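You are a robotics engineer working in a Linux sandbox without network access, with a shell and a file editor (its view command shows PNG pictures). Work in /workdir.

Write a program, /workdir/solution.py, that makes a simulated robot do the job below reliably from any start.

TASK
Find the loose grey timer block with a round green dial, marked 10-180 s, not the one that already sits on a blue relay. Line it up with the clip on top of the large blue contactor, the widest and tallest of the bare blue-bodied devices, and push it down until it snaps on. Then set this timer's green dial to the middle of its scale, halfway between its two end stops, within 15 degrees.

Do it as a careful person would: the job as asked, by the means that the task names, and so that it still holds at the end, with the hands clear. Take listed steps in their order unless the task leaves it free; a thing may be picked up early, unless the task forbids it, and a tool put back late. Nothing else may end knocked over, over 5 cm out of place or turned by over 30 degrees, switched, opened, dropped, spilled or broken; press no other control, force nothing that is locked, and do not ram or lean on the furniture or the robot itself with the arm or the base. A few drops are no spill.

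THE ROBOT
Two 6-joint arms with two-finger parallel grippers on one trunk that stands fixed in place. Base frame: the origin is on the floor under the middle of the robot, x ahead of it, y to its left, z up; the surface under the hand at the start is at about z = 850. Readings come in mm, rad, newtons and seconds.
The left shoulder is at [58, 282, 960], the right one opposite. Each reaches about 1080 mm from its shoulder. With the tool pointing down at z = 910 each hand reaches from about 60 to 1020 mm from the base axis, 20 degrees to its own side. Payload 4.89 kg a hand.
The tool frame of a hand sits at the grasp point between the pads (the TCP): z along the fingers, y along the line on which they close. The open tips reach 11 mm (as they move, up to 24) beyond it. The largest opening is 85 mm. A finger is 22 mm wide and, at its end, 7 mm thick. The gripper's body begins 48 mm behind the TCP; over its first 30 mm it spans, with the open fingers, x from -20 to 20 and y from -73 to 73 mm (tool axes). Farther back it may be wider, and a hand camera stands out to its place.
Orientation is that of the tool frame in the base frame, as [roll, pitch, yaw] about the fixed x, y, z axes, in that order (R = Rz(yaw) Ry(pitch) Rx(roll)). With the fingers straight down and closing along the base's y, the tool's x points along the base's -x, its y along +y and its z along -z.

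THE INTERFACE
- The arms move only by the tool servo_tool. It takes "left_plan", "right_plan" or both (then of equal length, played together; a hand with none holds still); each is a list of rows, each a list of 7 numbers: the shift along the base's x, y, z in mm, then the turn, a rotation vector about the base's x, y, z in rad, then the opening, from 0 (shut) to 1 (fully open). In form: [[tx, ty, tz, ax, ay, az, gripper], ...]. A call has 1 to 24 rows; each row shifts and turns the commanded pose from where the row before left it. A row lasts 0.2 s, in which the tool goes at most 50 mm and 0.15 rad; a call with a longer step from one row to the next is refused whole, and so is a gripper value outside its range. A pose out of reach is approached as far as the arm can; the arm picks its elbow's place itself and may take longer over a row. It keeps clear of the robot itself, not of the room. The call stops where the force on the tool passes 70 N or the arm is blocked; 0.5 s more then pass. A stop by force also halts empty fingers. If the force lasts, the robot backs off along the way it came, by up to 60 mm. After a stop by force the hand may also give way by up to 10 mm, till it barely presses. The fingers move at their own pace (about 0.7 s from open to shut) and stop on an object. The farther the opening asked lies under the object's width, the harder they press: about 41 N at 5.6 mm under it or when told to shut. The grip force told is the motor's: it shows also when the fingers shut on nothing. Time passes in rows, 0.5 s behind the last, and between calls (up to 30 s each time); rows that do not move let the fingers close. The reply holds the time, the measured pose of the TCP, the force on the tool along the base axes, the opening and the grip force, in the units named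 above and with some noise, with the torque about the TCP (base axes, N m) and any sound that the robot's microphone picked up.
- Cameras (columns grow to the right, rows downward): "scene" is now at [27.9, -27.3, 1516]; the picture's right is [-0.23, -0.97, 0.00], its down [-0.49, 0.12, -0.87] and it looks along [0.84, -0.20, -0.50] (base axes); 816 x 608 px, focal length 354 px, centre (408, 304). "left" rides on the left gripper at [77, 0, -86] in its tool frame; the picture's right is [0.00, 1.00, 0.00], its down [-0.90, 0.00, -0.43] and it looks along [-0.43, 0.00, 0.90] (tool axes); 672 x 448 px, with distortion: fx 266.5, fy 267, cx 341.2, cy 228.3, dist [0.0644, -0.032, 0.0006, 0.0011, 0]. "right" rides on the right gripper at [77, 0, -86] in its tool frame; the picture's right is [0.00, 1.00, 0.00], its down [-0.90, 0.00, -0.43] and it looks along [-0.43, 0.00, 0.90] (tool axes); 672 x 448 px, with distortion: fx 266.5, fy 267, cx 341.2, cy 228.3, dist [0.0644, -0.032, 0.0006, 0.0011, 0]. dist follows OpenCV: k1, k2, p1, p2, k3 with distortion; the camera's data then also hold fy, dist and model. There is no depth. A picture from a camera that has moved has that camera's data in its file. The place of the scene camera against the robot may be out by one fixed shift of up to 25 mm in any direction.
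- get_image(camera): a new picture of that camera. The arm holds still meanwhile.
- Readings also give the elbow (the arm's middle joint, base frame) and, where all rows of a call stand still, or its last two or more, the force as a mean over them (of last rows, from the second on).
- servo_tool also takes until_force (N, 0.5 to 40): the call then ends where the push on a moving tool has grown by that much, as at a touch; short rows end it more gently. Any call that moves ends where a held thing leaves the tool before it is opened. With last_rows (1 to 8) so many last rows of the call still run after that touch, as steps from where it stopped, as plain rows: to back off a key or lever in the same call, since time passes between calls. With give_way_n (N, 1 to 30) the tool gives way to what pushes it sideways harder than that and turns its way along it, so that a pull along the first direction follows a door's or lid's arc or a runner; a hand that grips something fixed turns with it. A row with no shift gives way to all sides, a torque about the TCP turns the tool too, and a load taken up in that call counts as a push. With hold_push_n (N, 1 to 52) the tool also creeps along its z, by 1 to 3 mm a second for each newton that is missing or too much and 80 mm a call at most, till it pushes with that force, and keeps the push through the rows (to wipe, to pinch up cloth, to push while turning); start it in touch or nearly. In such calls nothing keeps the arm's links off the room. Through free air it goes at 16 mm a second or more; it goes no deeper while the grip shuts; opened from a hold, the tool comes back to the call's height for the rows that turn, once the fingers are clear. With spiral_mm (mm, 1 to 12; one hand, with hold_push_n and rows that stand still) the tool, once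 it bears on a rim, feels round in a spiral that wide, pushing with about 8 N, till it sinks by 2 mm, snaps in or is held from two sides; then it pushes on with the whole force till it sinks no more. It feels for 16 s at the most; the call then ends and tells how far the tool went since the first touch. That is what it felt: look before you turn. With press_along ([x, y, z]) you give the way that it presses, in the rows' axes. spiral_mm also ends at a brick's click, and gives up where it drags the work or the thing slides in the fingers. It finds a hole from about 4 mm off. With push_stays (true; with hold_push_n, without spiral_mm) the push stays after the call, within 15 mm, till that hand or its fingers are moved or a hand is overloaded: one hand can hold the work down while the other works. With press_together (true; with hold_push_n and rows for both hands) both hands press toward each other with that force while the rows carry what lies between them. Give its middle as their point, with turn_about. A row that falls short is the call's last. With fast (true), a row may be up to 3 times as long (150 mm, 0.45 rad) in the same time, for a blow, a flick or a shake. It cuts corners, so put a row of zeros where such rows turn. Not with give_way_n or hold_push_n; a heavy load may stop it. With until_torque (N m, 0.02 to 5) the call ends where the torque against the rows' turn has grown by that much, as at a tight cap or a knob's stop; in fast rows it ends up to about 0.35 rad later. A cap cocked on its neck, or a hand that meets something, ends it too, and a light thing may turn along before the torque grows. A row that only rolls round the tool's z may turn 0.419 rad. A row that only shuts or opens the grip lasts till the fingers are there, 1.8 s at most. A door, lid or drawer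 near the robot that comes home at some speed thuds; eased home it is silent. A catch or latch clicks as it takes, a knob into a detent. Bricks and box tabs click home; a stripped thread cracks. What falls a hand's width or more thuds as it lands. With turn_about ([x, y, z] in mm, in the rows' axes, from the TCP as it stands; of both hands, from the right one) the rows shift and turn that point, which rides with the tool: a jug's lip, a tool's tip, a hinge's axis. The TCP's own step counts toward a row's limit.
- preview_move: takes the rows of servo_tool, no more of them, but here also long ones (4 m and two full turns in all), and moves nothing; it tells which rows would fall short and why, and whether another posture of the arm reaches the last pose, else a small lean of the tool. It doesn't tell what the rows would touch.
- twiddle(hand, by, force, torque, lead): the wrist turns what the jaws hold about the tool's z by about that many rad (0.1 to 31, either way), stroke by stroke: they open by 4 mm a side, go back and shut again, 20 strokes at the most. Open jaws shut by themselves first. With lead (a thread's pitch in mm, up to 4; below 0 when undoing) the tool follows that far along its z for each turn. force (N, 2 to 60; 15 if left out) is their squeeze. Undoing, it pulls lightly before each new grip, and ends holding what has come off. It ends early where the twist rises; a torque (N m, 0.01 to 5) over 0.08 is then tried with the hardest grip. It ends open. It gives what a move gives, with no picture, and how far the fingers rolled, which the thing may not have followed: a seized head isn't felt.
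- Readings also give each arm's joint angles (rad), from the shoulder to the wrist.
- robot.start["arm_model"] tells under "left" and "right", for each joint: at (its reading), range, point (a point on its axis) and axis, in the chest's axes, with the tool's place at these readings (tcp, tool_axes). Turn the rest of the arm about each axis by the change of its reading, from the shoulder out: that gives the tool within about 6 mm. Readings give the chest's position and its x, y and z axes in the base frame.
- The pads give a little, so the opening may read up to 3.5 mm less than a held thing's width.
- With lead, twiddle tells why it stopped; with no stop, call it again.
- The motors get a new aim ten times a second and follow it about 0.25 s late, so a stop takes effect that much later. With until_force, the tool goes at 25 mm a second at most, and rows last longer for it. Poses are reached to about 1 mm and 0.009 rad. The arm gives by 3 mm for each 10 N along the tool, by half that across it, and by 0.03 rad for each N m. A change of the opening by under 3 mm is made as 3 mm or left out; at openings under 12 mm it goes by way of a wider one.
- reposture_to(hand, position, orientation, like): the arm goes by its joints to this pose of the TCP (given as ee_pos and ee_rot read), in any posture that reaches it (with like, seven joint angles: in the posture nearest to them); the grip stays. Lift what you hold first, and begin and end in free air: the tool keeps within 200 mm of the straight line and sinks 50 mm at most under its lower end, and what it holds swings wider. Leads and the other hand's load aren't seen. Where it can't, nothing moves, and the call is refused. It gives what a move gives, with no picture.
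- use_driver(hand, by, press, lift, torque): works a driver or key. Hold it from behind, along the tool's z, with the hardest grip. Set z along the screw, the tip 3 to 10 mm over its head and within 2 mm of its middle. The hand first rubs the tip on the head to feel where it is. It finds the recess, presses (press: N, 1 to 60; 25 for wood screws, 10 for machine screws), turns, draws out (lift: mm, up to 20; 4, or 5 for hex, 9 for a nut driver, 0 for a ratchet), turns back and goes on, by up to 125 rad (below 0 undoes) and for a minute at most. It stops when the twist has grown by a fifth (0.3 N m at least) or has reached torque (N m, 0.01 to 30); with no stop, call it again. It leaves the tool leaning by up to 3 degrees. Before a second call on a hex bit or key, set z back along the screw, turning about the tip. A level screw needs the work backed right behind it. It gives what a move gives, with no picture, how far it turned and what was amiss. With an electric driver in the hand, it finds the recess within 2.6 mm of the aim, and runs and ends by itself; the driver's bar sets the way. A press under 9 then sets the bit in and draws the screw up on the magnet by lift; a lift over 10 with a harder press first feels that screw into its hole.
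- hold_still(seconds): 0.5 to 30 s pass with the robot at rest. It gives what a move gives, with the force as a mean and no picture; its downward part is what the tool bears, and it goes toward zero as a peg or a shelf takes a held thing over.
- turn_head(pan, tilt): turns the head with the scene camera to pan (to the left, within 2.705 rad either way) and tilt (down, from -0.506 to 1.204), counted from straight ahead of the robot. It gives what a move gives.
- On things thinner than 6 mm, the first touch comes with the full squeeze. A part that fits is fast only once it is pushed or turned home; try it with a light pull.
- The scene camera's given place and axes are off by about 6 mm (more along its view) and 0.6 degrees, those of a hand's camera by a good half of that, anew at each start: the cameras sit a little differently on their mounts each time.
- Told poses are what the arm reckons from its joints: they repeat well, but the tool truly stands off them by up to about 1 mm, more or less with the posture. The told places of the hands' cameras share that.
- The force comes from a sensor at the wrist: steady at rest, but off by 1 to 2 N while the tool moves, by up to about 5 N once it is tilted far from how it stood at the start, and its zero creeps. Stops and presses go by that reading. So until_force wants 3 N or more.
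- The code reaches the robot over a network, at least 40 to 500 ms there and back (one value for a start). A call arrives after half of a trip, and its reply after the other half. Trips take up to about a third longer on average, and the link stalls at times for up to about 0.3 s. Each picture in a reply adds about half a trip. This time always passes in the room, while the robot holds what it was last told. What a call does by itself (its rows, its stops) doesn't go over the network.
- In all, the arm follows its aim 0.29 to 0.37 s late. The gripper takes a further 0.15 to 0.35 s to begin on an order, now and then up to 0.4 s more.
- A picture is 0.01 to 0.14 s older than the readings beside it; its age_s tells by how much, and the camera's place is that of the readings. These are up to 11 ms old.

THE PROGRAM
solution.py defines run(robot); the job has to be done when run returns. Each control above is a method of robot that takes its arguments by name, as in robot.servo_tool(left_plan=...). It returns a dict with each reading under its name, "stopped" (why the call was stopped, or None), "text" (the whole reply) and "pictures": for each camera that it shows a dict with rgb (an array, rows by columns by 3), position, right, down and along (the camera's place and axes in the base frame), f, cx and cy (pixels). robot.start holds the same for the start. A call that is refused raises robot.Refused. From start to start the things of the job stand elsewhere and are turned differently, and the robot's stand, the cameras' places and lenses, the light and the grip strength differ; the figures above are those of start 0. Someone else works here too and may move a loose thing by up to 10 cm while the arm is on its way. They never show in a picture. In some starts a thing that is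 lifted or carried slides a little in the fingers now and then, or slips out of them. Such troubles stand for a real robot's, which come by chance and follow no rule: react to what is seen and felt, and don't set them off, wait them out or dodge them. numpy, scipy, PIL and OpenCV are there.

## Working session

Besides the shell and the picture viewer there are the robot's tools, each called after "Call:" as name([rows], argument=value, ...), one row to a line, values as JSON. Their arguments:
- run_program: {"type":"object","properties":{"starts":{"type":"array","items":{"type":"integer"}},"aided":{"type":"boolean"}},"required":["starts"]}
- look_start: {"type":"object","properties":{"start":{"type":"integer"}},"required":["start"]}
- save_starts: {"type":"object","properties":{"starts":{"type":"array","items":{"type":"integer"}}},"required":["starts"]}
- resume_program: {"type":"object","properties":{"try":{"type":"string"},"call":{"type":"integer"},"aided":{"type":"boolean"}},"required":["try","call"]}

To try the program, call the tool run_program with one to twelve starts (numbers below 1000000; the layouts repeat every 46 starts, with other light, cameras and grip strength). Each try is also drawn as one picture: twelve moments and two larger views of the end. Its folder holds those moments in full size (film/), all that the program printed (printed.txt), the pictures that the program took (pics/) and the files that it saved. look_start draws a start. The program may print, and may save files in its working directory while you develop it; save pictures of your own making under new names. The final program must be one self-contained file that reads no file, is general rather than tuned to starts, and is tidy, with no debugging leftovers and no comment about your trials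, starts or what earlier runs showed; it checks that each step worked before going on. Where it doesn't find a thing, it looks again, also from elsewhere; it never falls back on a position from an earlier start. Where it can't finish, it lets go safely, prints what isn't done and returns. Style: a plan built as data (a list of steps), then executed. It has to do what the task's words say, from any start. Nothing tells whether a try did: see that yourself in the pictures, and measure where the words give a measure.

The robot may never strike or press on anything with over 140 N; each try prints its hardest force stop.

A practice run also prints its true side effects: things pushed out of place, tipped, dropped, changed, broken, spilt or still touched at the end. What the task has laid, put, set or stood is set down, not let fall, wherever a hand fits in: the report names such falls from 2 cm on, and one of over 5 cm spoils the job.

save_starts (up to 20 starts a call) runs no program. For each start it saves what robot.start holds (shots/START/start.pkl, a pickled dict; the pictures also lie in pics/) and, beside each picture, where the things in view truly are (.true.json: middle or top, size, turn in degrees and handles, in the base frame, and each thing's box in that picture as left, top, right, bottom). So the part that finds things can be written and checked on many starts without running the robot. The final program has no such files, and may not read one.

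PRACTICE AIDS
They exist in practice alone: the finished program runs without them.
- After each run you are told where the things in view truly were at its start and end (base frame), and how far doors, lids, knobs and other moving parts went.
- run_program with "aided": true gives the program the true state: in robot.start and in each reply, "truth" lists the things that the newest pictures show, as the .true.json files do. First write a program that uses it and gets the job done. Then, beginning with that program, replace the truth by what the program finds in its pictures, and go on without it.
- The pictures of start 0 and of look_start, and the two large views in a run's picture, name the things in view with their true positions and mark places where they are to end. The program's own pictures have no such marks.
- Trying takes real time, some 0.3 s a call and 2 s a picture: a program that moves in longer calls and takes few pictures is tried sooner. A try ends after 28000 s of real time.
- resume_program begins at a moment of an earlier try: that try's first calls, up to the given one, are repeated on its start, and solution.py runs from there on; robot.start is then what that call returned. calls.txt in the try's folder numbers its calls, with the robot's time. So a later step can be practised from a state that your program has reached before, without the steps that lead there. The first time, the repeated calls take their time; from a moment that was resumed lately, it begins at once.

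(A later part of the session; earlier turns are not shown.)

Call:
run_program(starts=[36,37,38,39,41,42,51,86,90], aided=true)

```text
start 36: the program ran to its end; ended at 141 s after 86 calls; force stops 0; side effects: none; picture: runs/029_start36/film.png
truly, at the start (base frame, mm): large contactor middle [922.0, -33.0, 896.0], turned 61.0 degrees; 10-180 s delay dial middle [780.0, -20.0, 903.0], turned to -90.0 degrees (shut -135.0, open 135.0); green box middle [760.0, -300.0, 888.0], turned -90.0 degrees; level timer mode dial middle [699.0, 238.0, 915.0], turned to -0.0 degrees (shut -135.0, open 135.0); level timer range dial middle [712.0, 239.0, 915.0], turned to -0.0 degrees (shut -135.0, open 135.0); level timer time dial middle [725.0, 239.0, 917.0], turned to -0.0 degrees (shut -135.0, open 135.0); terminal screwdriver middle [765.0, -165.0, 865.0], turned -2.0 degrees; phase monitor middle [723.0, 213.0, 890.0], turned -90.0 degrees; time relay middle [723.0, 192.0, 890.0], turned -90.0 degrees; time relay middle [724.0, 169.0, 890.0], turned -90.0 degrees; level timer middle [715.0, 236.0, 882.0], turned -88.0 degrees; current dial middle [769.0, 150.0, 926.0], turned to 0.0 degrees (shut -135.0, open 135.0); float switch lead middle [744.0, 265.0, 899.0]; red box middle [755.0, -525.0, 888.0], turned -90.0 degrees; starter stop button middle [769.0, 136.0, 922.0], slid to 4.0 (shut 0.0, open 4.0); starter start button middle [770.0, 120.0, 926.0], slid to 0.0 (shut 0.0, open 4.0)
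truly, at the end (base frame, mm): large contactor middle [923.0, -33.0, 896.0], turned 60.0 degrees; 10-180 s delay dial middle [922.0, -32.0, 993.0], turned to -0.1 degrees (shut -135.0, open 135.0); pneumatic timer middle [922.0, -32.0, 965.0], turned -120.0 degrees; timer release catch middle [903.0, -21.0, 959.0], turned to -0.0 degrees (shut 0.0, open 16.0); contact carrier middle [922.0, -32.0, 938.0], slid to -0.0 (shut 0.0, open 4.0); power relay middle [975.0, 82.0, 863.0], turned -92.0 degrees; starter start button middle [770.0, 120.0, 926.0], slid to 0.0 (shut 0.0, open 4.0); dimmer module middle [1033.0, 89.0, 862.0], turned -94.0 degrees; latching relay middle [963.0, 134.0, 861.0], turned -87.0 degrees; starter stop button middle [769.0, 136.0, 922.0], slid to 4.0 (shut 0.0, open 4.0); current dial middle [769.0, 150.0, 926.0], turned to 0.0 degrees (shut -135.0, open 135.0); motor starter middle [769.0, 134.0, 887.0], turned -89.0 degrees; terminal screwdriver middle [765.0, -165.0, 865.0], turned -2.0 degrees; contact carrier middle [864.0, 219.0, 924.0], slid to -0.0 (shut 0.0, open 4.0); sealed relay middle [1058.0, 139.0, 860.0], turned -75.0 degrees; power module middle [1108.0, 91.0, 860.0], turned -80.0 degrees
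truly, parts that move: 10-180 s delay dial turns from -135 (shut) to 135 (open) degrees: -90 at the start, -90 to -0.1 on the way, -0.1 at the end; level timer mode dial turns from -135 (shut) to 135 (open) degrees: -0 at the start, -0 to -0 on the way, -0 at the end; level timer range dial turns from -135 (shut) to 135 (open) degrees: -0 at the start, -0 to -0 on the way, -0 at the end; level timer time dial turns from -135 (shut) to 135 (open) degrees: -0 at the start, -0 to -0 on the way, -0 at the end; current dial turns from -135 (shut) to 135 (open) degrees: 0 at the start, 0 to 0 on the way, 0 at the end; starter stop button slides from 0 (shut) to 4 (open) mm: 4 at the start, 4 to 4 on the way, 4 at the end; starter start button slides from 0 (shut) to 4 (open) mm: 0 at the start, 0 to 0 on the way, 0 at the end; contact block catch turns from 0 (shut) to 16 (open) degrees: -0 at the start, -0 to -0 on the way, -0 at the end
The timer is on the contactor and its dial is at mid-scale.

start 37: the program ran to its end; ended at 191 s after 121 calls; force stops 0; side effects: none; picture: runs/029_start37/film.png
truly, at the start (base frame, mm): large contactor middle [924.0, -57.0, 896.0], turned 120.0 degrees; 10-180 s delay dial middle [830.0, -20.0, 903.0], turned to -90.0 degrees (shut -135.0, open 135.0); level timer mode dial middle [749.0, 238.0, 915.0], turned to -0.0 degrees (shut -135.0, open 135.0); level timer range dial middle [762.0, 239.0, 915.0], turned to -0.0 degrees (shut -135.0, open 135.0); level timer time dial middle [775.0, 239.0, 917.0], turned to -0.0 degrees (shut -135.0, open 135.0); time relay middle [774.0, 169.0, 890.0], turned -90.0 degrees; time relay middle [773.0, 192.0, 890.0], turned -90.0 degrees; phase monitor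 middle [773.0, 213.0, 890.0], turned -90.0 degrees; current dial middle [819.0, 150.0, 926.0], turned to 0.0 degrees (shut -135.0, open 135.0); push-button contact block middle [748.0, 121.0, 863.0], turned -87.0 degrees; level timer middle [765.0, 236.0, 882.0], turned -88.0 degrees; starter start button middle [820.0, 120.0, 926.0], slid to 0.0 (shut 0.0, open 4.0); starter stop button middle [819.0, 136.0, 922.0], slid to 4.0 (shut 0.0, open 4.0); float switch lead middle [794.0, 265.0, 899.0]; float switch middle [760.0, 293.0, 871.0], turned -112.0 degrees; float middle [755.0, 296.0, 865.0], slid to 5.0 (shut 0.0, open 8.0)
truly, at the end (base frame, mm): large contactor middle [952.0, -113.0, 896.0], turned 118.0 degrees; 10-180 s delay dial middle [950.0, -113.0, 993.0], turned to -0.3 degrees (shut -135.0, open 135.0); pneumatic timer middle [950.0, -113.0, 965.0], turned -62.0 degrees; terminal screwdriver middle [815.0, -165.0, 865.0], turned -2.0 degrees; contactor tester probe lid middle [1041.0, -342.0, 999.0], turned to -0.0 degrees (shut 0.0, open 130.0); power relay middle [1025.0, 82.0, 863.0], turned -92.0 degrees; green box middle [810.0, -300.0, 888.0], turned -90.0 degrees; starter start button middle [820.0, 120.0, 926.0], slid to 0.0 (shut 0.0, open 4.0); dimmer module middle [1083.0, 89.0, 862.0], turned -94.0 degrees; starter stop button middle [819.0, 136.0, 922.0], slid to 4.0 (shut 0.0, open 4.0); latching relay middle [1013.0, 134.0, 861.0], turned -87.0 degrees; current dial middle [819.0, 150.0, 926.0], turned to 0.0 degrees (shut -135.0, open 135.0); motor starter middle [819.0, 134.0, 887.0], turned -89.0 degrees; power module middle [1158.0, 91.0, 860.0], turned -80.0 degrees; time relay range dial middle [787.0, 174.0, 931.0], turned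 to 0.0 degrees (shut -135.0, open 135.0); sealed relay middle [1108.0, 139.0, 860.0], turned -75.0 degrees
truly, parts that move: 10-180 s delay dial turns from -135 (shut) to 135 (open) degrees: -90 at the start, -90 to -0.3 on the way, -0.3 at the end; level timer mode dial turns from -135 (shut) to 135 (open) degrees: -0 at the start, -0 to -0 on the way, -0 at the end; level timer range dial turns from -135 (shut) to 135 (open) degrees: -0 at the start, -0 to -0 on the way, -0 at the end; level timer time dial turns from -135 (shut) to 135 (open) degrees: -0 at the start, -0 to -0 on the way, -0 at the end; current dial turns from -135 (shut) to 135 (open) degrees: 0 at the start, 0 to 0 on the way, 0 at the end; starter start button slides from 0 (shut) to 4 (open) mm: 0 at the start, 0 to 0 on the way, 0 at the end; starter stop button slides from 0 (shut) to 4 (open) mm: 4 at the start, 4 to 4 on the way, 4 at the end; float slides from 0 (shut) to 8 (open) mm: 5 at the start, 5 to 5 on the way, 5 at the end
The timer is on the contactor and its dial is at mid-scale.

start 38: the program ran to its end; ended at 136 s after 86 calls; force stops 0; side effects: none; picture: runs/029_start38/film.png
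truly, at the start (base frame, mm): large contactor middle [914.0, 17.0, 896.0], turned 85.0 degrees; 10-180 s delay dial middle [780.0, -20.0, 903.0], turned to -90.0 degrees (shut -135.0, open 135.0); level timer mode dial middle [699.0, 239.0, 915.0], turned to -0.0 degrees (shut -135.0, open 135.0); level timer range dial middle [712.0, 239.0, 915.0], turned to -0.0 degrees (shut -135.0, open 135.0); level timer time dial middle [725.0, 240.0, 917.0], turned to -0.0 degrees (shut -135.0, open 135.0); level timer middle [715.0, 236.0, 882.0], turned -88.0 degrees; phase monitor middle [723.0, 213.0, 890.0], turned -90.0 degrees; time relay middle [723.0, 192.0, 890.0], turned -90.0 degrees; float switch middle [710.0, 293.0, 871.0], turned -112.0 degrees; float middle [705.0, 296.0, 865.0], slid to 5.0 (shut 0.0, open 8.0); float switch lead middle [744.0, 265.0, 899.0]; time relay middle [724.0, 169.0, 890.0], turned -90.0 degrees; contact block catch middle [678.0, 397.0, 858.0], turned to -0.0 degrees (shut 0.0, open 16.0); auxiliary contact block middle [698.0, 396.0, 869.0], turned -91.0 degrees; current dial middle [769.0, 150.0, 926.0], turned to 0.0 degrees (shut -135.0, open 135.0); push-button contact block middle [698.0, 121.0, 863.0], turned -87.0 degrees
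truly, at the end (base frame, mm): large contactor middle [916.0, 17.0, 896.0], turned 84.0 degrees; 10-180 s delay dial middle [915.0, 17.0, 993.0], turned to -0.3 degrees (shut -135.0, open 135.0); pneumatic timer middle [915.0, 17.0, 965.0], turned -96.0 degrees; timer release catch middle [894.0, 20.0, 959.0], turned to -0.0 degrees (shut 0.0, open 16.0); power relay middle [975.0, 82.0, 863.0], turned -92.0 degrees; starter start button middle [770.0, 120.0, 926.0], slid to 0.0 (shut 0.0, open 4.0); latching relay middle [963.0, 134.0, 861.0], turned -87.0 degrees; starter stop button middle [769.0, 136.0, 922.0], slid to 4.0 (shut 0.0, open 4.0); current dial middle [769.0, 150.0, 926.0], turned to 0.0 degrees (shut -135.0, open 135.0); dimmer module middle [1033.0, 89.0, 862.0], turned -94.0 degrees; contact carrier middle [864.0, 219.0, 924.0], slid to -0.0 (shut 0.0, open 4.0); motor starter middle [769.0, 134.0, 887.0], turned -89.0 degrees; contactor test plunger middle [970.0, 238.0, 938.0], slid to -0.0 (shut 0.0, open 4.0); control relay middle [862.0, 219.0, 889.0], turned -89.0 degrees; time relay range dial middle [737.0, 174.0, 931.0], turned to 0.0 degrees (shut -135.0, open 135.0); solid-state relay middle [1005.0, 180.0, 861.0], turned -89.0 degrees
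truly, parts that move: 10-180 s delay dial turns from -135 (shut) to 135 (open) degrees: -90 at the start, -90 to -0.3 on the way, -0.3 at the end; level timer mode dial turns from -135 (shut) to 135 (open) degrees: -0 at the start, -0 to -0 on the way, -0 at the end; level timer range dial turns from -135 (shut) to 135 (open) degrees: -0 at the start, -0 to -0 on the way, -0 at the end; level timer time dial turns from -135 (shut) to 135 (open) degrees: -0 at the start, -0 to -0 on the way, -0 at the end; float slides from 0 (shut) to 8 (open) mm: 5 at the start, 5 to 5 on the way, 5 at the end; contact block catch turns from 0 (shut) to 16 (open) degrees: -0 at the start, -0 to -0 on the way, -0 at the end; current dial turns from -135 (shut) to 135 (open) degrees: 0 at the start, 0 to 0 on the way, 0 at the end; contact block catch turns from 0 (shut) to 16 (open) degrees: -0 at the start, -0 to -0 on the way, -0 at the end
The timer is on the contactor and its dial is at mid-scale.

start 39: the program ran to its end; ended at 169 s after 99 calls; force stops 0; side effects: none; picture: runs/029_start39/film.png
truly, at the start (base frame, mm): large contactor middle [968.0, -108.0, 896.0], turned 158.0 degrees; 10-180 s delay dial middle [830.0, -120.0, 903.0], turned to -90.0 degrees (shut -135.0, open 135.0); level timer mode dial middle [749.0, 138.0, 915.0], turned to -0.0 degrees (shut -135.0, open 135.0); level timer range dial middle [762.0, 139.0, 915.0], turned to -0.0 degrees (shut -135.0, open 135.0); level timer time dial middle [775.0, 139.0, 917.0], turned to -0.0 degrees (shut -135.0, open 135.0); phase monitor middle [773.0, 113.0, 890.0], turned -90.0 degrees; level timer middle [765.0, 136.0, 882.0], turned -88.0 degrees; time relay middle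 [773.0, 92.0, 890.0], turned -90.0 degrees; float switch middle [760.0, 193.0, 871.0], turned -112.0 degrees; time relay middle [774.0, 69.0, 890.0], turned -90.0 degrees; float middle [755.0, 196.0, 865.0], slid to 5.0 (shut 0.0, open 8.0); float switch lead middle [794.0, 165.0, 899.0]; push-button contact block middle [748.0, 21.0, 863.0], turned -87.0 degrees; current dial middle [819.0, 50.0, 926.0], turned to 0.0 degrees (shut -135.0, open 135.0); auxiliary contact block middle [748.0, 296.0, 869.0], turned -91.0 degrees; starter stop button middle [819.0, 36.0, 922.0], slid to 4.0 (shut 0.0, open 4.0)
truly, at the end (base frame, mm): large contactor middle [896.0, -44.0, 896.0], turned 157.0 degrees; 10-180 s delay dial middle [896.0, -45.0, 993.0], turned to -0.8 degrees (shut -135.0, open 135.0); pneumatic timer middle [896.0, -45.0, 965.0], turned -23.0 degrees; starter start button middle [820.0, 20.0, 926.0], slid to 0.0 (shut 0.0, open 4.0); starter stop button middle [819.0, 36.0, 922.0], slid to 4.0 (shut 0.0, open 4.0); current dial middle [819.0, 50.0, 926.0], turned to 0.0 degrees (shut -135.0, open 135.0); motor starter middle [819.0, 34.0, 887.0], turned -89.0 degrees; time relay range dial middle [787.0, 74.0, 931.0], turned to 0.0 degrees (shut -135.0, open 135.0); time relay time dial middle [778.0, 74.0, 931.0], turned to 0.0 degrees (shut -135.0, open 135.0); contact carrier middle [914.0, 119.0, 924.0], slid to -0.0 (shut 0.0, open 4.0); time relay range dial middle [786.0, 97.0, 931.0], turned to 0.0 degrees (shut -135.0, open 135.0); time relay time dial middle [778.0, 97.0, 931.0], turned to 0.0 degrees (shut -135.0, open 135.0); power relay middle [1025.0, -18.0, 863.0], turned -92.0 degrees; time relay middle [774.0, 69.0, 890.0], turned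 -90.0 degrees; control relay middle [912.0, 118.0, 889.0], turned -89.0 degrees; latching relay middle [1013.0, 34.0, 861.0], turned -87.0 degrees
truly, parts that move: 10-180 s delay dial turns from -135 (shut) to 135 (open) degrees: -90 at the start, -90 to -0.8 on the way, -0.8 at the end; level timer mode dial turns from -135 (shut) to 135 (open) degrees: -0 at the start, -0 to -0 on the way, -0 at the end; level timer range dial turns from -135 (shut) to 135 (open) degrees: -0 at the start, -0 to -0 on the way, -0 at the end; level timer time dial turns from -135 (shut) to 135 (open) degrees: -0 at the start, -0 to -0 on the way, -0 at the end; float slides from 0 (shut) to 8 (open) mm: 5 at the start, 5 to 5 on the way, 5 at the end; current dial turns from -135 (shut) to 135 (open) degrees: 0 at the start, 0 to 0 on the way, 0 at the end; starter stop button slides from 0 (shut) to 4 (open) mm: 4 at the start, 4 to 4 on the way, 4 at the end; contact block catch turns from 0 (shut) to 16 (open) degrees: -0 at the start, -0 to -0 on the way, -0 at the end
The timer is on the contactor and its dial is at mid-scale.

start 41: the program ran to its end; ended at 841 s after 461 calls; force stops 0; side effects: none; picture: runs/029_start41/film.png
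truly, at the start (base frame, mm): large contactor middle [911.0, -72.0, 896.0], turned -173.0 degrees; 10-180 s delay dial middle [780.0, -70.0, 903.0], turned to -90.0 degrees (shut -135.0, open 135.0); level timer mode dial middle [699.0, 188.0, 915.0], turned to -0.0 degrees (shut -135.0, open 135.0); level timer range dial middle [712.0, 189.0, 915.0], turned to -0.0 degrees (shut -135.0, open 135.0); level timer time dial middle [725.0, 189.0, 917.0], turned to -0.0 degrees (shut -135.0, open 135.0); phase monitor middle [723.0, 163.0, 890.0], turned -90.0 degrees; time relay middle [723.0, 142.0, 890.0], turned -90.0 degrees; level timer middle [715.0, 186.0, 882.0], turned -88.0 degrees; time relay middle [724.0, 119.0, 890.0], turned -90.0 degrees; float switch lead middle [744.0, 215.0, 899.0]; float switch middle [710.0, 243.0, 871.0], turned -112.0 degrees; float middle [705.0, 246.0, 865.0], slid to 5.0 (shut 0.0, open 8.0); current dial middle [769.0, 100.0, 926.0], turned to 0.0 degrees (shut -135.0, open 135.0); starter stop button middle [769.0, 86.0, 922.0], slid to 4.0 (shut 0.0, open 4.0); starter start button middle [770.0, 70.0, 926.0], slid to 0.0 (shut 0.0, open 4.0); push-button contact block middle [698.0, 71.0, 863.0], turned -87.0 degrees
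truly, at the end (base frame, mm): large contactor middle [911.0, -72.0, 896.0], turned -175.0 degrees; 10-180 s delay dial middle [911.0, -73.0, 993.0], turned to -0.1 degrees (shut -135.0, open 135.0); pneumatic timer middle [911.0, -73.0, 965.0], turned 5.0 degrees; timer release catch middle [913.0, -94.0, 959.0], turned to -0.0 degrees (shut 0.0, open 16.0); contact carrier middle [911.0, -73.0, 938.0], slid to -0.0 (shut 0.0, open 4.0); power relay middle [975.0, 32.0, 863.0], turned -92.0 degrees; starter start button middle [770.0, 70.0, 926.0], slid to 0.0 (shut 0.0, open 4.0); latching relay middle [963.0, 84.0, 861.0], turned -87.0 degrees; starter stop button middle [769.0, 86.0, 922.0], slid to 4.0 (shut 0.0, open 4.0); dimmer module middle [1033.0, 39.0, 862.0], turned -94.0 degrees; current dial middle [769.0, 100.0, 926.0], turned to 0.0 degrees (shut -135.0, open 135.0); motor starter middle [769.0, 84.0, 887.0], turned -89.0 degrees; contact carrier middle [864.0, 169.0, 924.0], slid to -0.0 (shut 0.0, open 4.0); terminal screwdriver middle [765.0, -215.0, 865.0], turned -2.0 degrees; sealed relay middle [1058.0, 89.0, 860.0], turned -75.0 degrees; time relay range dial middle [737.0, 124.0, 931.0], turned to 0.0 degrees (shut -135.0, open 135.0)
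truly, parts that move: 10-180 s delay dial turns from -135 (shut) to 135 (open) degrees: -90 at the start, -90.3 to -0.1 on the way, -0.1 at the end; level timer mode dial turns from -135 (shut) to 135 (open) degrees: -0 at the start, -0 to -0 on the way, -0 at the end; level timer range dial turns from -135 (shut) to 135 (open) degrees: -0 at the start, -0 to -0 on the way, -0 at the end; level timer time dial turns from -135 (shut) to 135 (open) degrees: -0 at the start, -0 to -0 on the way, -0 at the end; float slides from 0 (shut) to 8 (open) mm: 5 at the start, 5 to 5 on the way, 5 at the end; current dial turns from -135 (shut) to 135 (open) degrees: 0 at the start, 0 to 0 on the way, 0 at the end; starter stop button slides from 0 (shut) to 4 (open) mm: 4 at the start, 4 to 4 on the way, 4 at the end; starter start button slides from 0 (shut) to 4 (open) mm: 0 at the start, 0 to 0 on the way, 0 at the end
Could not pick up the timer: stopped in row 7 (left hand): the held thing left the tool; the commanded pose is now the measured one.
Could not pick up the timer: the timer has slid in the jaws.
Could not get clear: stopped in row 4 (left hand): the held thing left the tool; the commanded pose is now the measured one.
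Could not pick up the timer: stopped in row 8 (left hand): the held thing left the tool; the commanded pose is now the measured one.
Could not stand the timer up if it has fallen: stopped in row 11 (right hand): the held thing left the tool; the commanded pose is now the measured one.
Could not stand the timer up if it has fallen: stopped in row 11 (right hand): the held thing left the tool; the commanded pose is now the measured one.
Could not stand the timer up if it has fallen: stopped in row 5 (right hand): the held thing left the tool; the commanded pose is now the measured one.
Could not stand the timer up if it has fallen: stopped in row 10 (right hand): the held thing left the tool; the commanded pose is now the measured one.
Could not stand the timer up if it has fallen: stopped in row 1 (right hand): the held thing left the tool; the commanded pose is now the measured one.
The timer is on the contactor and its dial is at mid-scale.

start 42: the program ran to its end; ended at 126 s after 86 calls; force stops 0; side effects: none; picture: runs/029_start42/film.png
truly, at the start (base frame, mm): large contactor middle [981.0, -80.0, 896.0], turned -124.0 degrees; 10-180 s delay dial middle [780.0, -70.0, 903.0], turned to -90.0 degrees (shut -135.0, open 135.0); level timer mode dial middle [699.0, 189.0, 915.0], turned to -0.0 degrees (shut -135.0, open 135.0); level timer range dial middle [712.0, 189.0, 915.0], turned to -0.0 degrees (shut -135.0, open 135.0); level timer time dial middle [725.0, 190.0, 917.0], turned to -0.0 degrees (shut -135.0, open 135.0); phase monitor middle [723.0, 163.0, 890.0], turned -90.0 degrees; time relay middle [723.0, 142.0, 890.0], turned -90.0 degrees; level timer middle [715.0, 186.0, 882.0], turned -88.0 degrees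; time relay middle [724.0, 119.0, 890.0], turned -90.0 degrees; float switch lead middle [744.0, 215.0, 899.0]; float switch middle [710.0, 243.0, 871.0], turned -112.0 degrees; float middle [705.0, 246.0, 865.0], slid to 5.0 (shut 0.0, open 8.0); current dial middle [769.0, 100.0, 926.0], turned to 0.0 degrees (shut -135.0, open 135.0); starter stop button middle [769.0, 86.0, 922.0], slid to 4.0 (shut 0.0, open 4.0); starter start button middle [770.0, 70.0, 926.0], slid to 0.0 (shut 0.0, open 4.0); push-button contact block middle [698.0, 71.0, 863.0], turned -87.0 degrees
truly, at the end (base frame, mm): large contactor middle [927.0, -155.0, 896.0], turned -126.0 degrees; 10-180 s delay dial middle [928.0, -156.0, 993.0], turned to -0.5 degrees (shut -135.0, open 135.0); pneumatic timer middle [928.0, -156.0, 965.0], turned -126.0 degrees; timer release catch middle [911.0, -143.0, 959.0], turned to -0.0 degrees (shut 0.0, open 16.0); contactor tester spring probe middle [984.0, -384.0, 1022.0], slid to -0.0 (shut 0.0, open 22.0); contactor tester probe lid middle [991.0, -392.0, 999.0], turned to -0.0 degrees (shut 0.0, open 130.0); power relay middle [975.0, 32.0, 863.0], turned -92.0 degrees; terminal screwdriver middle [765.0, -215.0, 865.0], turned -2.0 degrees; dimmer module middle [1033.0, 39.0, 862.0], turned -94.0 degrees; latching relay middle [963.0, 84.0, 861.0], turned -87.0 degrees; starter start button middle [770.0, 70.0, 926.0], slid to 0.0 (shut 0.0, open 4.0); green box middle [760.0, -350.0, 888.0], turned -90.0 degrees; starter stop button middle [769.0, 86.0, 922.0], slid to 4.0 (shut 0.0, open 4.0); power module middle [1108.0, 41.0, 860.0], turned -80.0 degrees; current dial middle [769.0, 100.0, 926.0], turned to 0.0 degrees (shut -135.0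, open 135.0); sealed relay middle [1058.0, 89.0, 860.0], turned -75.0 degrees
truly, parts that move: 10-180 s delay dial turns from -135 (shut) to 135 (open) degrees: -90 at the start, -90 to -0.5 on the way, -0.5 at the end; level timer mode dial turns from -135 (shut) to 135 (open) degrees: -0 at the start, -0 to -0 on the way, -0 at the end; level timer range dial turns from -135 (shut) to 135 (open) degrees: -0 at the start, -0 to -0 on the way, -0 at the end; level timer time dial turns from -135 (shut) to 135 (open) degrees: -0 at the start, -0 to -0 on the way, -0 at the end; float slides from 0 (shut) to 8 (open) mm: 5 at the start, 5 to 5 on the way, 5 at the end; current dial turns from -135 (shut) to 135 (open) degrees: 0 at the start, 0 to 0 on the way, 0 at the end; starter stop button slides from 0 (shut) to 4 (open) mm: 4 at the start, 4 to 4 on the way, 4 at the end; starter start button slides from 0 (shut) to 4 (open) mm: 0 at the start, 0 to 0 on the way, 0 at the end
The timer is on the contactor and its dial is at mid-scale.

start 51: the program ran to its end; ended at 178 s after 121 calls; force stops 0; side effects: none; picture: runs/029_start51/film.png
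truly, at the start (base frame, mm): large contactor middle [913.0, -47.0, 896.0], turned 103.0 degrees; 10-180 s delay dial middle [880.0, -120.0, 903.0], turned to -90.0 degrees (shut -135.0, open 135.0); level timer mode dial middle [799.0, 138.0, 915.0], turned to -0.0 degrees (shut -135.0, open 135.0); contact block plunger middle [798.0, 283.0, 887.0], slid to -0.0 (shut 0.0, open 3.0); level timer range dial middle [812.0, 139.0, 915.0], turned to -0.0 degrees (shut -135.0, open 135.0); contact block catch middle [778.0, 297.0, 858.0], turned to -0.0 degrees (shut 0.0, open 16.0); level timer time dial middle [825.0, 139.0, 917.0], turned to -0.0 degrees (shut -135.0, open 135.0); auxiliary contact block middle [798.0, 296.0, 869.0], turned -91.0 degrees; float switch middle [810.0, 193.0, 871.0], turned -112.0 degrees; float middle [805.0, 196.0, 865.0], slid to 5.0 (shut 0.0, open 8.0); contact block catch middle [779.0, 349.0, 858.0], turned to -0.0 degrees (shut 0.0, open 16.0); level timer middle [815.0, 136.0, 882.0], turned -88.0 degrees; auxiliary contact block middle [799.0, 349.0, 869.0], turned -90.0 degrees; float switch lead middle [844.0, 165.0, 899.0]; label flap middle [863.0, 257.0, 912.0], turned to -0.0 degrees (shut 0.0, open 100.0); phase monitor middle [823.0, 113.0, 890.0], turned -90.0 degrees
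truly, at the end (base frame, mm): large contactor middle [913.0, -45.0, 896.0], turned 93.0 degrees; 10-180 s delay dial middle [912.0, -45.0, 993.0], turned to -1.6 degrees (shut -135.0, open 135.0); pneumatic timer middle [912.0, -45.0, 965.0], turned -88.0 degrees; timer release catch middle [891.0, -46.0, 959.0], turned to -0.0 degrees (shut 0.0, open 16.0); contact carrier middle [912.0, -45.0, 938.0], slid to -0.0 (shut 0.0, open 4.0); starter start button middle [870.0, 20.0, 926.0], slid to 0.0 (shut 0.0, open 4.0); starter stop button middle [869.0, 36.0, 922.0], slid to 4.0 (shut 0.0, open 4.0); current dial middle [869.0, 50.0, 926.0], turned to 0.0 degrees (shut -135.0, open 135.0); time relay range dial middle [837.0, 74.0, 931.0], turned to 0.0 degrees (shut -135.0, open 135.0); time relay time dial middle [828.0, 74.0, 931.0], turned to 0.0 degrees (shut -135.0, open 135.0); motor starter middle [869.0, 34.0, 887.0], turned -89.0 degrees; time relay range dial middle [836.0, 97.0, 931.0], turned to 0.0 degrees (shut -135.0, open 135.0); time relay time dial middle [828.0, 97.0, 931.0], turned to 0.0 degrees (shut -135.0, open 135.0); time relay middle [824.0, 69.0, 890.0], turned -90.0 degrees; contact carrier middle [964.0, 118.0, 924.0], slid to -0.0 (shut 0.0, open 4.0); time relay middle [823.0, 92.0, 890.0], turned -90.0 degrees
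truly, parts that move: 10-180 s delay dial turns from -135 (shut) to 135 (open) degrees: -90 at the start, -90 to -1.6 on the way, -1.6 at the end; level timer mode dial turns from -135 (shut) to 135 (open) degrees: -0 at the start, -0 to -0 on the way, -0 at the end; contact block plunger slides from 0 (shut) to 3 (open) mm: -0 at the start, -0 to -0 on the way, -0 at the end; level timer range dial turns from -135 (shut) to 135 (open) degrees: -0 at the start, -0 to -0 on the way, -0 at the end; contact block catch turns from 0 (shut) to 16 (open) degrees: -0 at the start, -0 to -0 on the way, -0 at the end; level timer time dial turns from -135 (shut) to 135 (open) degrees: -0 at the start, -0 to -0 on the way, -0 at the end; float slides from 0 (shut) to 8 (open) mm: 5 at the start, 5 to 5 on the way, 5 at the end; contact block catch turns from 0 (shut) to 16 (open) degrees: -0 at the start, -0 to -0 on the way, -0 at the end
The timer is on the contactor and its dial is at mid-scale.

start 86: the program ran to its end; ended at 219 s after 141 calls; force stops 0; side effects: none; picture: runs/029_start86/film.png
truly, at the start (base frame, mm): large contactor middle [1034.0, -44.0, 896.0], turned -53.0 degrees; 10-180 s delay dial middle [780.0, -20.0, 903.0], turned to -90.0 degrees (shut -135.0, open 135.0); level timer mode dial middle [699.0, 238.0, 915.0], turned to -0.0 degrees (shut -135.0, open 135.0); level timer range dial middle [712.0, 239.0, 915.0], turned to -0.0 degrees (shut -135.0, open 135.0); level timer time dial middle [725.0, 239.0, 917.0], turned to -0.0 degrees (shut -135.0, open 135.0); phase monitor middle [723.0, 213.0, 890.0], turned -90.0 degrees; level timer middle [715.0, 236.0, 882.0], turned -88.0 degrees; time relay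 middle [723.0, 192.0, 890.0], turned -90.0 degrees; float switch middle [710.0, 293.0, 871.0], turned -112.0 degrees; float switch lead middle [744.0, 265.0, 899.0]; time relay middle [724.0, 169.0, 890.0], turned -90.0 degrees; float middle [705.0, 296.0, 865.0], slid to 5.0 (shut 0.0, open 8.0); current dial middle [769.0, 150.0, 926.0], turned to 0.0 degrees (shut -135.0, open 135.0); push-button contact block middle [698.0, 121.0, 863.0], turned -87.0 degrees; starter stop button middle [769.0, 136.0, 922.0], slid to 4.0 (shut 0.0, open 4.0); label flap middle [764.0, 357.0, 912.0], turned to -0.0 degrees (shut 0.0, open 100.0)
truly, at the end (base frame, mm): large contactor middle [976.0, 4.0, 896.0], turned -55.0 degrees; 10-180 s delay dial middle [977.0, 5.0, 993.0], turned to -1.8 degrees (shut -135.0, open 135.0); pneumatic timer middle [977.0, 5.0, 965.0], turned 125.0 degrees; timer release catch middle [995.0, 17.0, 959.0], turned to -0.0 degrees (shut 0.0, open 16.0); power relay middle [975.0, 82.0, 863.0], turned -92.0 degrees; dimmer module middle [1033.0, 89.0, 862.0], turned -94.0 degrees; latching relay middle [963.0, 134.0, 861.0], turned -87.0 degrees; sealed relay middle [1058.0, 139.0, 860.0], turned -75.0 degrees; power module middle [1108.0, 91.0, 860.0], turned -80.0 degrees; solid-state relay middle [1006.0, 180.0, 861.0], turned -89.0 degrees; contactor test plunger middle [970.0, 238.0, 938.0], slid to -0.0 (shut 0.0, open 4.0); starter start button middle [770.0, 120.0, 926.0], slid to 0.0 (shut 0.0, open 4.0); contact carrier middle [864.0, 219.0, 924.0], slid to -0.0 (shut 0.0, open 4.0); starter stop button middle [769.0, 136.0, 922.0], slid to 4.0 (shut 0.0, open 4.0); flat-pin relay socket middle [1116.0, 147.0, 864.0], turned -85.0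 degrees; four-pole contactor middle [971.0, 232.0, 896.0], turned -90.0 degrees
truly, parts that move: 10-180 s delay dial turns from -135 (shut) to 135 (open) degrees: -90 at the start, -90 to -1.8 on the way, -1.8 at the end; level timer mode dial turns from -135 (shut) to 135 (open) degrees: -0 at the start, -0 to -0 on the way, -0 at the end; level timer range dial turns from -135 (shut) to 135 (open) degrees: -0 at the start, -0 to -0 on the way, -0 at the end; level timer time dial turns from -135 (shut) to 135 (open) degrees: -0 at the start, -0 to -0 on the way, -0 at the end; float slides from 0 (shut) to 8 (open) mm: 5 at the start, 5 to 5 on the way, 5 at the end; current dial turns from -135 (shut) to 135 (open) degrees: 0 at the start, 0 to 0 on the way, 0 at the end; starter stop button slides from 0 (shut) to 4 (open) mm: 4 at the start, 4 to 4 on the way, 4 at the end; label flap turns from 0 (shut) to 100 (open) degrees: -0 at the start, -0 to -0 on the way, -0 at the end
Could not measure both from close by: the close views do not agree.
The timer is on the contactor and its dial is at mid-scale.

start 90: the program ran to its end; ended at 232 s after 124 calls; force stops 0; side effects: none; picture: runs/029_start90/film.png
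truly, at the start (base frame, mm): large contactor middle [967.0, -70.0, 896.0], turned -160.0 degrees; 10-180 s delay dial middle [880.0, -70.0, 903.0], turned to -90.0 degrees (shut -135.0, open 135.0); level timer mode dial middle [799.0, 188.0, 915.0], turned to -0.0 degrees (shut -135.0, open 135.0); level timer range dial middle [812.0, 189.0, 915.0], turned to -0.0 degrees (shut -135.0, open 135.0); level timer time dial middle [825.0, 189.0, 917.0], turned to -0.0 degrees (shut -135.0, open 135.0); level timer middle [815.0, 186.0, 882.0], turned -88.0 degrees; float switch middle [810.0, 243.0, 871.0], turned -112.0 degrees; float middle [805.0, 246.0, 865.0], slid to 5.0 (shut 0.0, open 8.0); phase monitor middle [823.0, 163.0, 890.0], turned -90.0 degrees; contact block plunger middle [798.0, 333.0, 887.0], slid to -0.0 (shut 0.0, open 3.0); time relay middle [823.0, 142.0, 890.0], turned -90.0 degrees; float switch lead middle [844.0, 215.0, 899.0]; time relay middle [824.0, 119.0, 890.0], turned -90.0 degrees; contact block catch middle [778.0, 347.0, 858.0], turned to -0.0 degrees (shut 0.0, open 16.0); auxiliary contact block middle [798.0, 346.0, 869.0], turned -91.0 degrees; label flap middle [863.0, 307.0, 912.0], turned to -0.0 degrees (shut 0.0, open 100.0)
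truly, at the end (base frame, mm): large contactor middle [969.0, -69.0, 896.0], turned -151.0 degrees; 10-180 s delay dial middle [969.0, -71.0, 993.0], turned to -0.4 degrees (shut -135.0, open 135.0); pneumatic timer middle [969.0, -71.0, 965.0], turned -151.0 degrees; timer release catch middle [959.0, -52.0, 959.0], turned to -0.0 degrees (shut 0.0, open 16.0); contact carrier middle [969.0, -71.0, 938.0], slid to -0.0 (shut 0.0, open 4.0); starter start button middle [870.0, 70.0, 926.0], slid to 0.0 (shut 0.0, open 4.0); starter stop button middle [869.0, 86.0, 922.0], slid to 4.0 (shut 0.0, open 4.0); current dial middle [869.0, 100.0, 926.0], turned to 0.0 degrees (shut -135.0, open 135.0); power relay middle [1075.0, 32.0, 863.0], turned -92.0 degrees; motor starter middle [869.0, 84.0, 887.0], turned -89.0 degrees; latching relay middle [1063.0, 84.0, 861.0], turned -87.0 degrees; terminal screwdriver middle [865.0, -215.0, 865.0], turned -2.0 degrees; time relay range dial middle [837.0, 124.0, 931.0], turned to 0.0 degrees (shut -135.0, open 135.0); time relay time dial middle [828.0, 124.0, 931.0], turned to 0.0 degrees (shut -135.0, open 135.0); contact carrier middle [964.0, 168.0, 924.0], slid to -0.0 (shut 0.0, open 4.0); dimmer module middle [1133.0, 39.0, 862.0], turned -94.0 degrees
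truly, parts that move: 10-180 s delay dial turns from -135 (shut) to 135 (open) degrees: -90 at the start, -90 to -0.4 on the way, -0.4 at the end; level timer mode dial turns from -135 (shut) to 135 (open) degrees: -0 at the start, -0 to -0 on the way, -0 at the end; level timer range dial turns from -135 (shut) to 135 (open) degrees: -0 at the start, -0 to -0 on the way, -0 at the end; level timer time dial turns from -135 (shut) to 135 (open) degrees: -0 at the start, -0 to -0 on the way, -0 at the end; float slides from 0 (shut) to 8 (open) mm: 5 at the start, 5 to 5 on the way, 5 at the end; contact block plunger slides from 0 (shut) to 3 (open) mm: -0 at the start, -0 to -0 on the way, -0 at the end; contact block catch turns from 0 (shut) to 16 (open) degrees: -0 at the start, -0 to -0 on the way, -0 at the end; label flap turns from 0 (shut) to 100 (open) degrees: -0 at the start, -0 to -0 on the way, -0 at the end
The timer is on the contactor and its dial is at mid-scale.
```

```bash
cd /workdir && grep -v "large \[.*\] y.* t0  dial -90$" runs/029_start41/log.txt | grep -v "see timer NONE\|see contactor" | sed 's/large \[[^]]*\] y-17. t0//; s/array//g; s/the commanded pose is now the measured one//' | cut -c1-170 | head -130
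```

```text
[9s c4]   truth pneum [780, -70, 875] y-90 t0   dial -90 catch -0
[12s c6] done find the timer and the contactor
[12s c6] done stand the timer up if it has fallen
[43s c25]  calib right 0.21 [ 1.1 -2.8 -0.6] [-0.1 -0.1 -0.3] 850.94
[48s c29]  see timer [779.8 -70.4 850.9] y90.0 off 0.2
[52s c33] done measure both from close by
[52s c33]  plan timer right tilt 15 180>95
[65s c39]  see timer [780.2 -70.1 850.9] y-89.8 off 0.7
[74s c42]  took 42.80 [-7.5  0.4 32.6]
[83s c48]   truth pneum [781, -70, 875] y-175 t0   dial -90 catch -0
[83s c48]  see timer [780.5 -70.3 850.9] y-174.9 off 0.5
[83s c48]  plan seat left tilt 45 275>277
[118s c70]  calib left 0.08 [ 1.8 -2.7 -2.3] [-0.  -0.1 -0.1] 850.21
[118s c70]  plan seat left tilt 45 275>277
[118s c70] done bring them within one arm's reach
[124s c74]  see timer [780.9 -70.1 850.2] y-175.0 off 0.3
[132s c77]  took 42.80 [-20.8   0.7  25.3]
[134s c78] STOP stopped in row 7 (left hand): the held thing left the tool; the commanded pose is now the  [781.4 -66.5 943.6]
[134s c78] PRINT Could not pick up the timer: stopped in row 7 (left hand): the held thing left the tool; .
[152s c86]   truth pneum [787, -76, 875] y-176 t0   dial -90 catch -0
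[154s c88] done find the timer and the contactor
[166s c95]  see timer [787.3 -76.1 850.9] y-175.4 off 63.1
[166s c95] done stand the timer up if it has fallen
[171s c99]  see timer [787.3 -76.1 850.9] y-175.7 off 0.2
[176s c103] done measure both from close by
[176s c103]  plan seat left tilt 45 274>277
[182s c105] done bring them within one arm's reach
[187s c108]  see timer [787.5 -76.  850.2] y-175.7 off 0.4
[195s c111]  took 42.80 [-20.6  -0.9  25.3]
[199s c113]   truth pneum [786, -79, 971] y-176 t36   dial -90 catch -0
[199s c113] held cost 9.07 5 -18.68 -24.68
[199s c113] PRINT Could not pick up the timer: the timer has slid in the jaws.
[202s c115] STOP stopped in row 4 (left hand): the held thing left the tool; the commanded pose is now the  [786.  -72.9 943.2]
[202s c115] PRINT Could not get clear: stopped in row 4 (left hand): the held thing left the tool; .
[211s c119]   truth pneum [786, -63, 877] y-174 t67   dial -90 catch -0
[212s c121] done find the timer and the contactor
[224s c128] fallen ('right', ([784.4, -50.1, 879.5]), ([ 95.7, -15. ]), ([778., -68., 892.]), ([360.,  50.]))
[242s c134] fallen grip 42.80
[265s c145]   truth pneum [772, -70, 875] y90 t0   dial -90 catch -0
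[271s c149]  see timer [771.5 -69.9 850.9] y89.7 off 69.4
[271s c149] done stand the timer up if it has fallen
[277s c153]  see timer [771.5 -69.8 850.9] y89.6 off 0.2
[282s c157] done measure both from close by
[282s c157]  plan timer right tilt 15 180>245
[295s c163]  see timer [771.6 -69.9 850.9] y89.8 off 0.3
[303s c166]  took 42.40 [-7.2 -0.1 32.2]
[312s c172]   truth pneum [772, -70, 875] y155 t0   dial -90 catch -0
[312s c172]  see timer [771.4 -69.3 850.9] y155.0 off 0.7
[312s c172]  plan seat left tilt 50 245>277
[317s c174] done bring them within one arm's reach
[322s c177]  see timer [772.  -69.8 850.2] y154.7 off 1.0
[330s c180]  took 42.80 [-21.8  -0.2  22.9]
[332s c181] STOP stopped in row 8 (left hand): the held thing left the tool; the commanded pose is now the  [773.2 -66.7 955.7]
[332s c181] PRINT Could not pick up the timer: stopped in row 8 (left hand): the held thing left the tool; .
[346s c188]   truth pneum [818, -102, 871] y-91 t89   dial -90 catch -0
[348s c190] done find the timer and the contactor
[361s c197] fallen ('right', ([816.1, -99.2, 878.3]), ([178.9,  -5. ]), ([778. , -98. , 878.3]), ([65., -5.]))
[379s c204] fallen grip 56.80
[395s c214]   truth pneum [773, -100, 871] y156 t89   dial -90.2 catch -0
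[400s c218] fallen ('right', ([ 786.7, -107.5,  880. ]), ([336.2, -25. ]), ([778., -68., 892.]), ([360.,  50.]))
[420s c224] fallen grip 52.80
[425s c226] STOP stopped in row 11 (right hand): the held thing left the tool; the commanded pose is now th [779.2 -68.8 942.2]
[425s c226] PRINT Could not stand the timer up if it has fallen: stopped in row 11 (right hand): the held thing left the tool; .
[426s c227] STOP stopped in row 1 (right hand): the held thing left the tool; the commanded pose is now the [779.3 -68.8 942.3]
[431s c231]   truth pneum [796, -109, 875] y-157 t90   dial -90.2 catch -0
[434s c233] done find the timer and the contactor
[448s c240] fallen ('right', ([ 798.2, -115.1,  878.3]), ([293.4,   5. ]), ([778. , -98. , 878.3]), ([335.,   5.]))
[460s c245] fallen grip 42.80
[474s c255]   truth pneum [771, -93, 873] y-115 t72   dial -90.2 catch -0
[479s c259] fallen ('right', ([783.3, -99.2, 880. ]), ([334.6, -25. ]), ([778., -68., 892.]), ([360.,  50.]))
[493s c264] fallen grip 42.80
[498s c266] STOP stopped in row 11 (right hand): the held thing left the tool; the commanded pose is now th [778.3 -69.2 942.4]
[498s c266] PRINT Could not stand the timer up if it has fallen: stopped in row 11 (right hand): the held thing left the tool; .
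[505s c271]   truth pneum [798, -150, 871] y-64 t89   dial -90.2 catch -0
[507s c273]   truth   dial -90.2 catch -0
[507s c273] done find the timer and the contactor
[516s c276]   truth pneum [798, -150, 871] y-64 t89   dial -90.2 catch -0
[521s c280] fallen ('right', ([ 798.3, -153.3,  878.3]), ([299.2,   5. ]), ([778. , -98. , 878.3]), ([335.,   5.]))
[534s c285] fallen grip 52.80
[549s c295]   truth pneum [777, -95, 871] y-29 t89   dial -90.2 catch -0
[554s c299] fallen ('right', ([ 789.2, -102.6,  880. ]), ([333.4, -25. ]), ([778., -68., 892.]), ([360.,  50.]))
[567s c304] fallen grip 52.80
[569s c305] STOP stopped in row 5 (right hand): the held thing left the tool; the commanded pose is now the [ 788.6 -102.6  930.4]
[569s c305] PRINT Could not stand the timer up if it has fallen: stopped in row 5 (right hand): the held thing left the tool; .
[576s c310]   truth pneum [780, -95, 871] y-37 t89   dial -90.2 catch -0
[579s c312] done find the timer and the contactor
[593s c319] fallen ('right', ([ 791.9, -102.4,  880. ]), ([327.2, -25. ]), ([778., -68., 892.]), ([360.,  50.]))
[606s c324] fallen grip 52.40
[610s c326] STOP stopped in row 10 (right hand): the held thing left the tool; the commanded pose is now th [780.1 -71.8 915.4]
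[610s c326] PRINT Could not stand the timer up if it has fallen: stopped in row 10 (right hand): the held thing left the tool; .
[616s c331]   truth pneum [819, -85, 871] y-18 t89   dial -90.2 catch -0
[618s c333] done find the timer and the contactor
[630s c340] fallen ('right', ([820.2, -85.9, 878.3]), ([342.9,   5. ]), ([778. , -98. , 878.3]), ([335.,   5.]))
[642s c345] fallen grip 52.80
[657s c355]   truth pneum [777, -95, 871] y-26 t89   dial -90.2 catch -0
[662s c359] fallen ('right', ([ 790.3, -101.6,  880. ]), ([336.9, -25. ]), ([778., -68., 892.]), ([360.,  50.]))
[675s c364] fallen grip 52.80
[677s c366] STOP stopped in row 1 (right hand): the held thing left the tool; the commanded pose is now the [ 790.5 -102.1  929.5]
[677s c366] PRINT Could not stand the timer up if it has fallen: stopped in row 1 (right hand): the held thing left the tool; .
[685s c371]   truth pneum [743, -35, 871] y16 t89   dial -90.2 catch -0
[686s c373] done find the timer and the contactor
[700s c380] fallen ('left', ([756.8, -30.6, 879.5]), ([ 15.7, -15. ]), ([778., -38., 892.]), ([ 0., 58.]))
[721s c387] fallen grip 52.80
[738s c397]   truth pneum [780, -38, 875] y5 t0   dial -90.2 catch -0
[744s c401]  see timer [780.3 -37.  850.2] y4.7 off 5.8
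[744s c401] done stand the timer up if it has fallen
[750s c405]  see timer [780.3 -37.5 850.2] y4.7 off 0.5
[754s c409] done measure both from close by
[754s c409]  plan seat right tilt 50 95>97
[761s c411] done bring them within one arm's reach
[769s c415]  see timer [780.2 -37.9 850.9] y4.9 off 0.5
[777s c418]  took 42.80 [-20.5   1.4  25.5]
[780s c420]   truth pneum [779, -38, 991] y5 t0   dial -90.2 catch -0
[780s c420] held cost 0.28 4 -0.01 0.06
[780s c420] done pick up the timer
[784s c422]   truth pneum [921, -167, 992] y7 t0   dial -90.2 catch -0
[784s c422] held cost 0.13 4 -1.02 -0.02
[784s c422]  held [-21.    0.4  25. ] -89.89 [ 920.9 -167.4  969.3] y6.7 tilt 49.7>49.7
[794s c427] heard: snap
[794s c427] touch [ 0.4 -0.4  0.4] [1.6 0.2 0.5] True
[798s c430] done snap it onto the contactor
[798s c431]   truth pneum [911, -73, 965] y7 t0   dial -90.2 catch -0
[798s c431]  see timer [911.2 -73.6 940.9] y6.6 off 0.3
[798s c431] dial -90.00 0.63 6.64
[803s c435]   truth pneum [911, -73, 965] y7 t0   dial -90.2 catch -0
[803s c435]  see timer [910.6 -73.3 940.9] y6.6 off 0.7
[809s c439] grip 32.80 [ 0.9 -0.  -0. ] [45. 92. 22.]
[814s c441] turned [-0.2  0.1 -0.4] [-2.  -0.9 20.6] 0.31
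[818s c445]   truth pneum [911, -73, 965] y5 t0   dial -21.8 catch -0
[818s c445]  see timer [911.5 -73.1 940.9] y5.6 off 1.7
```

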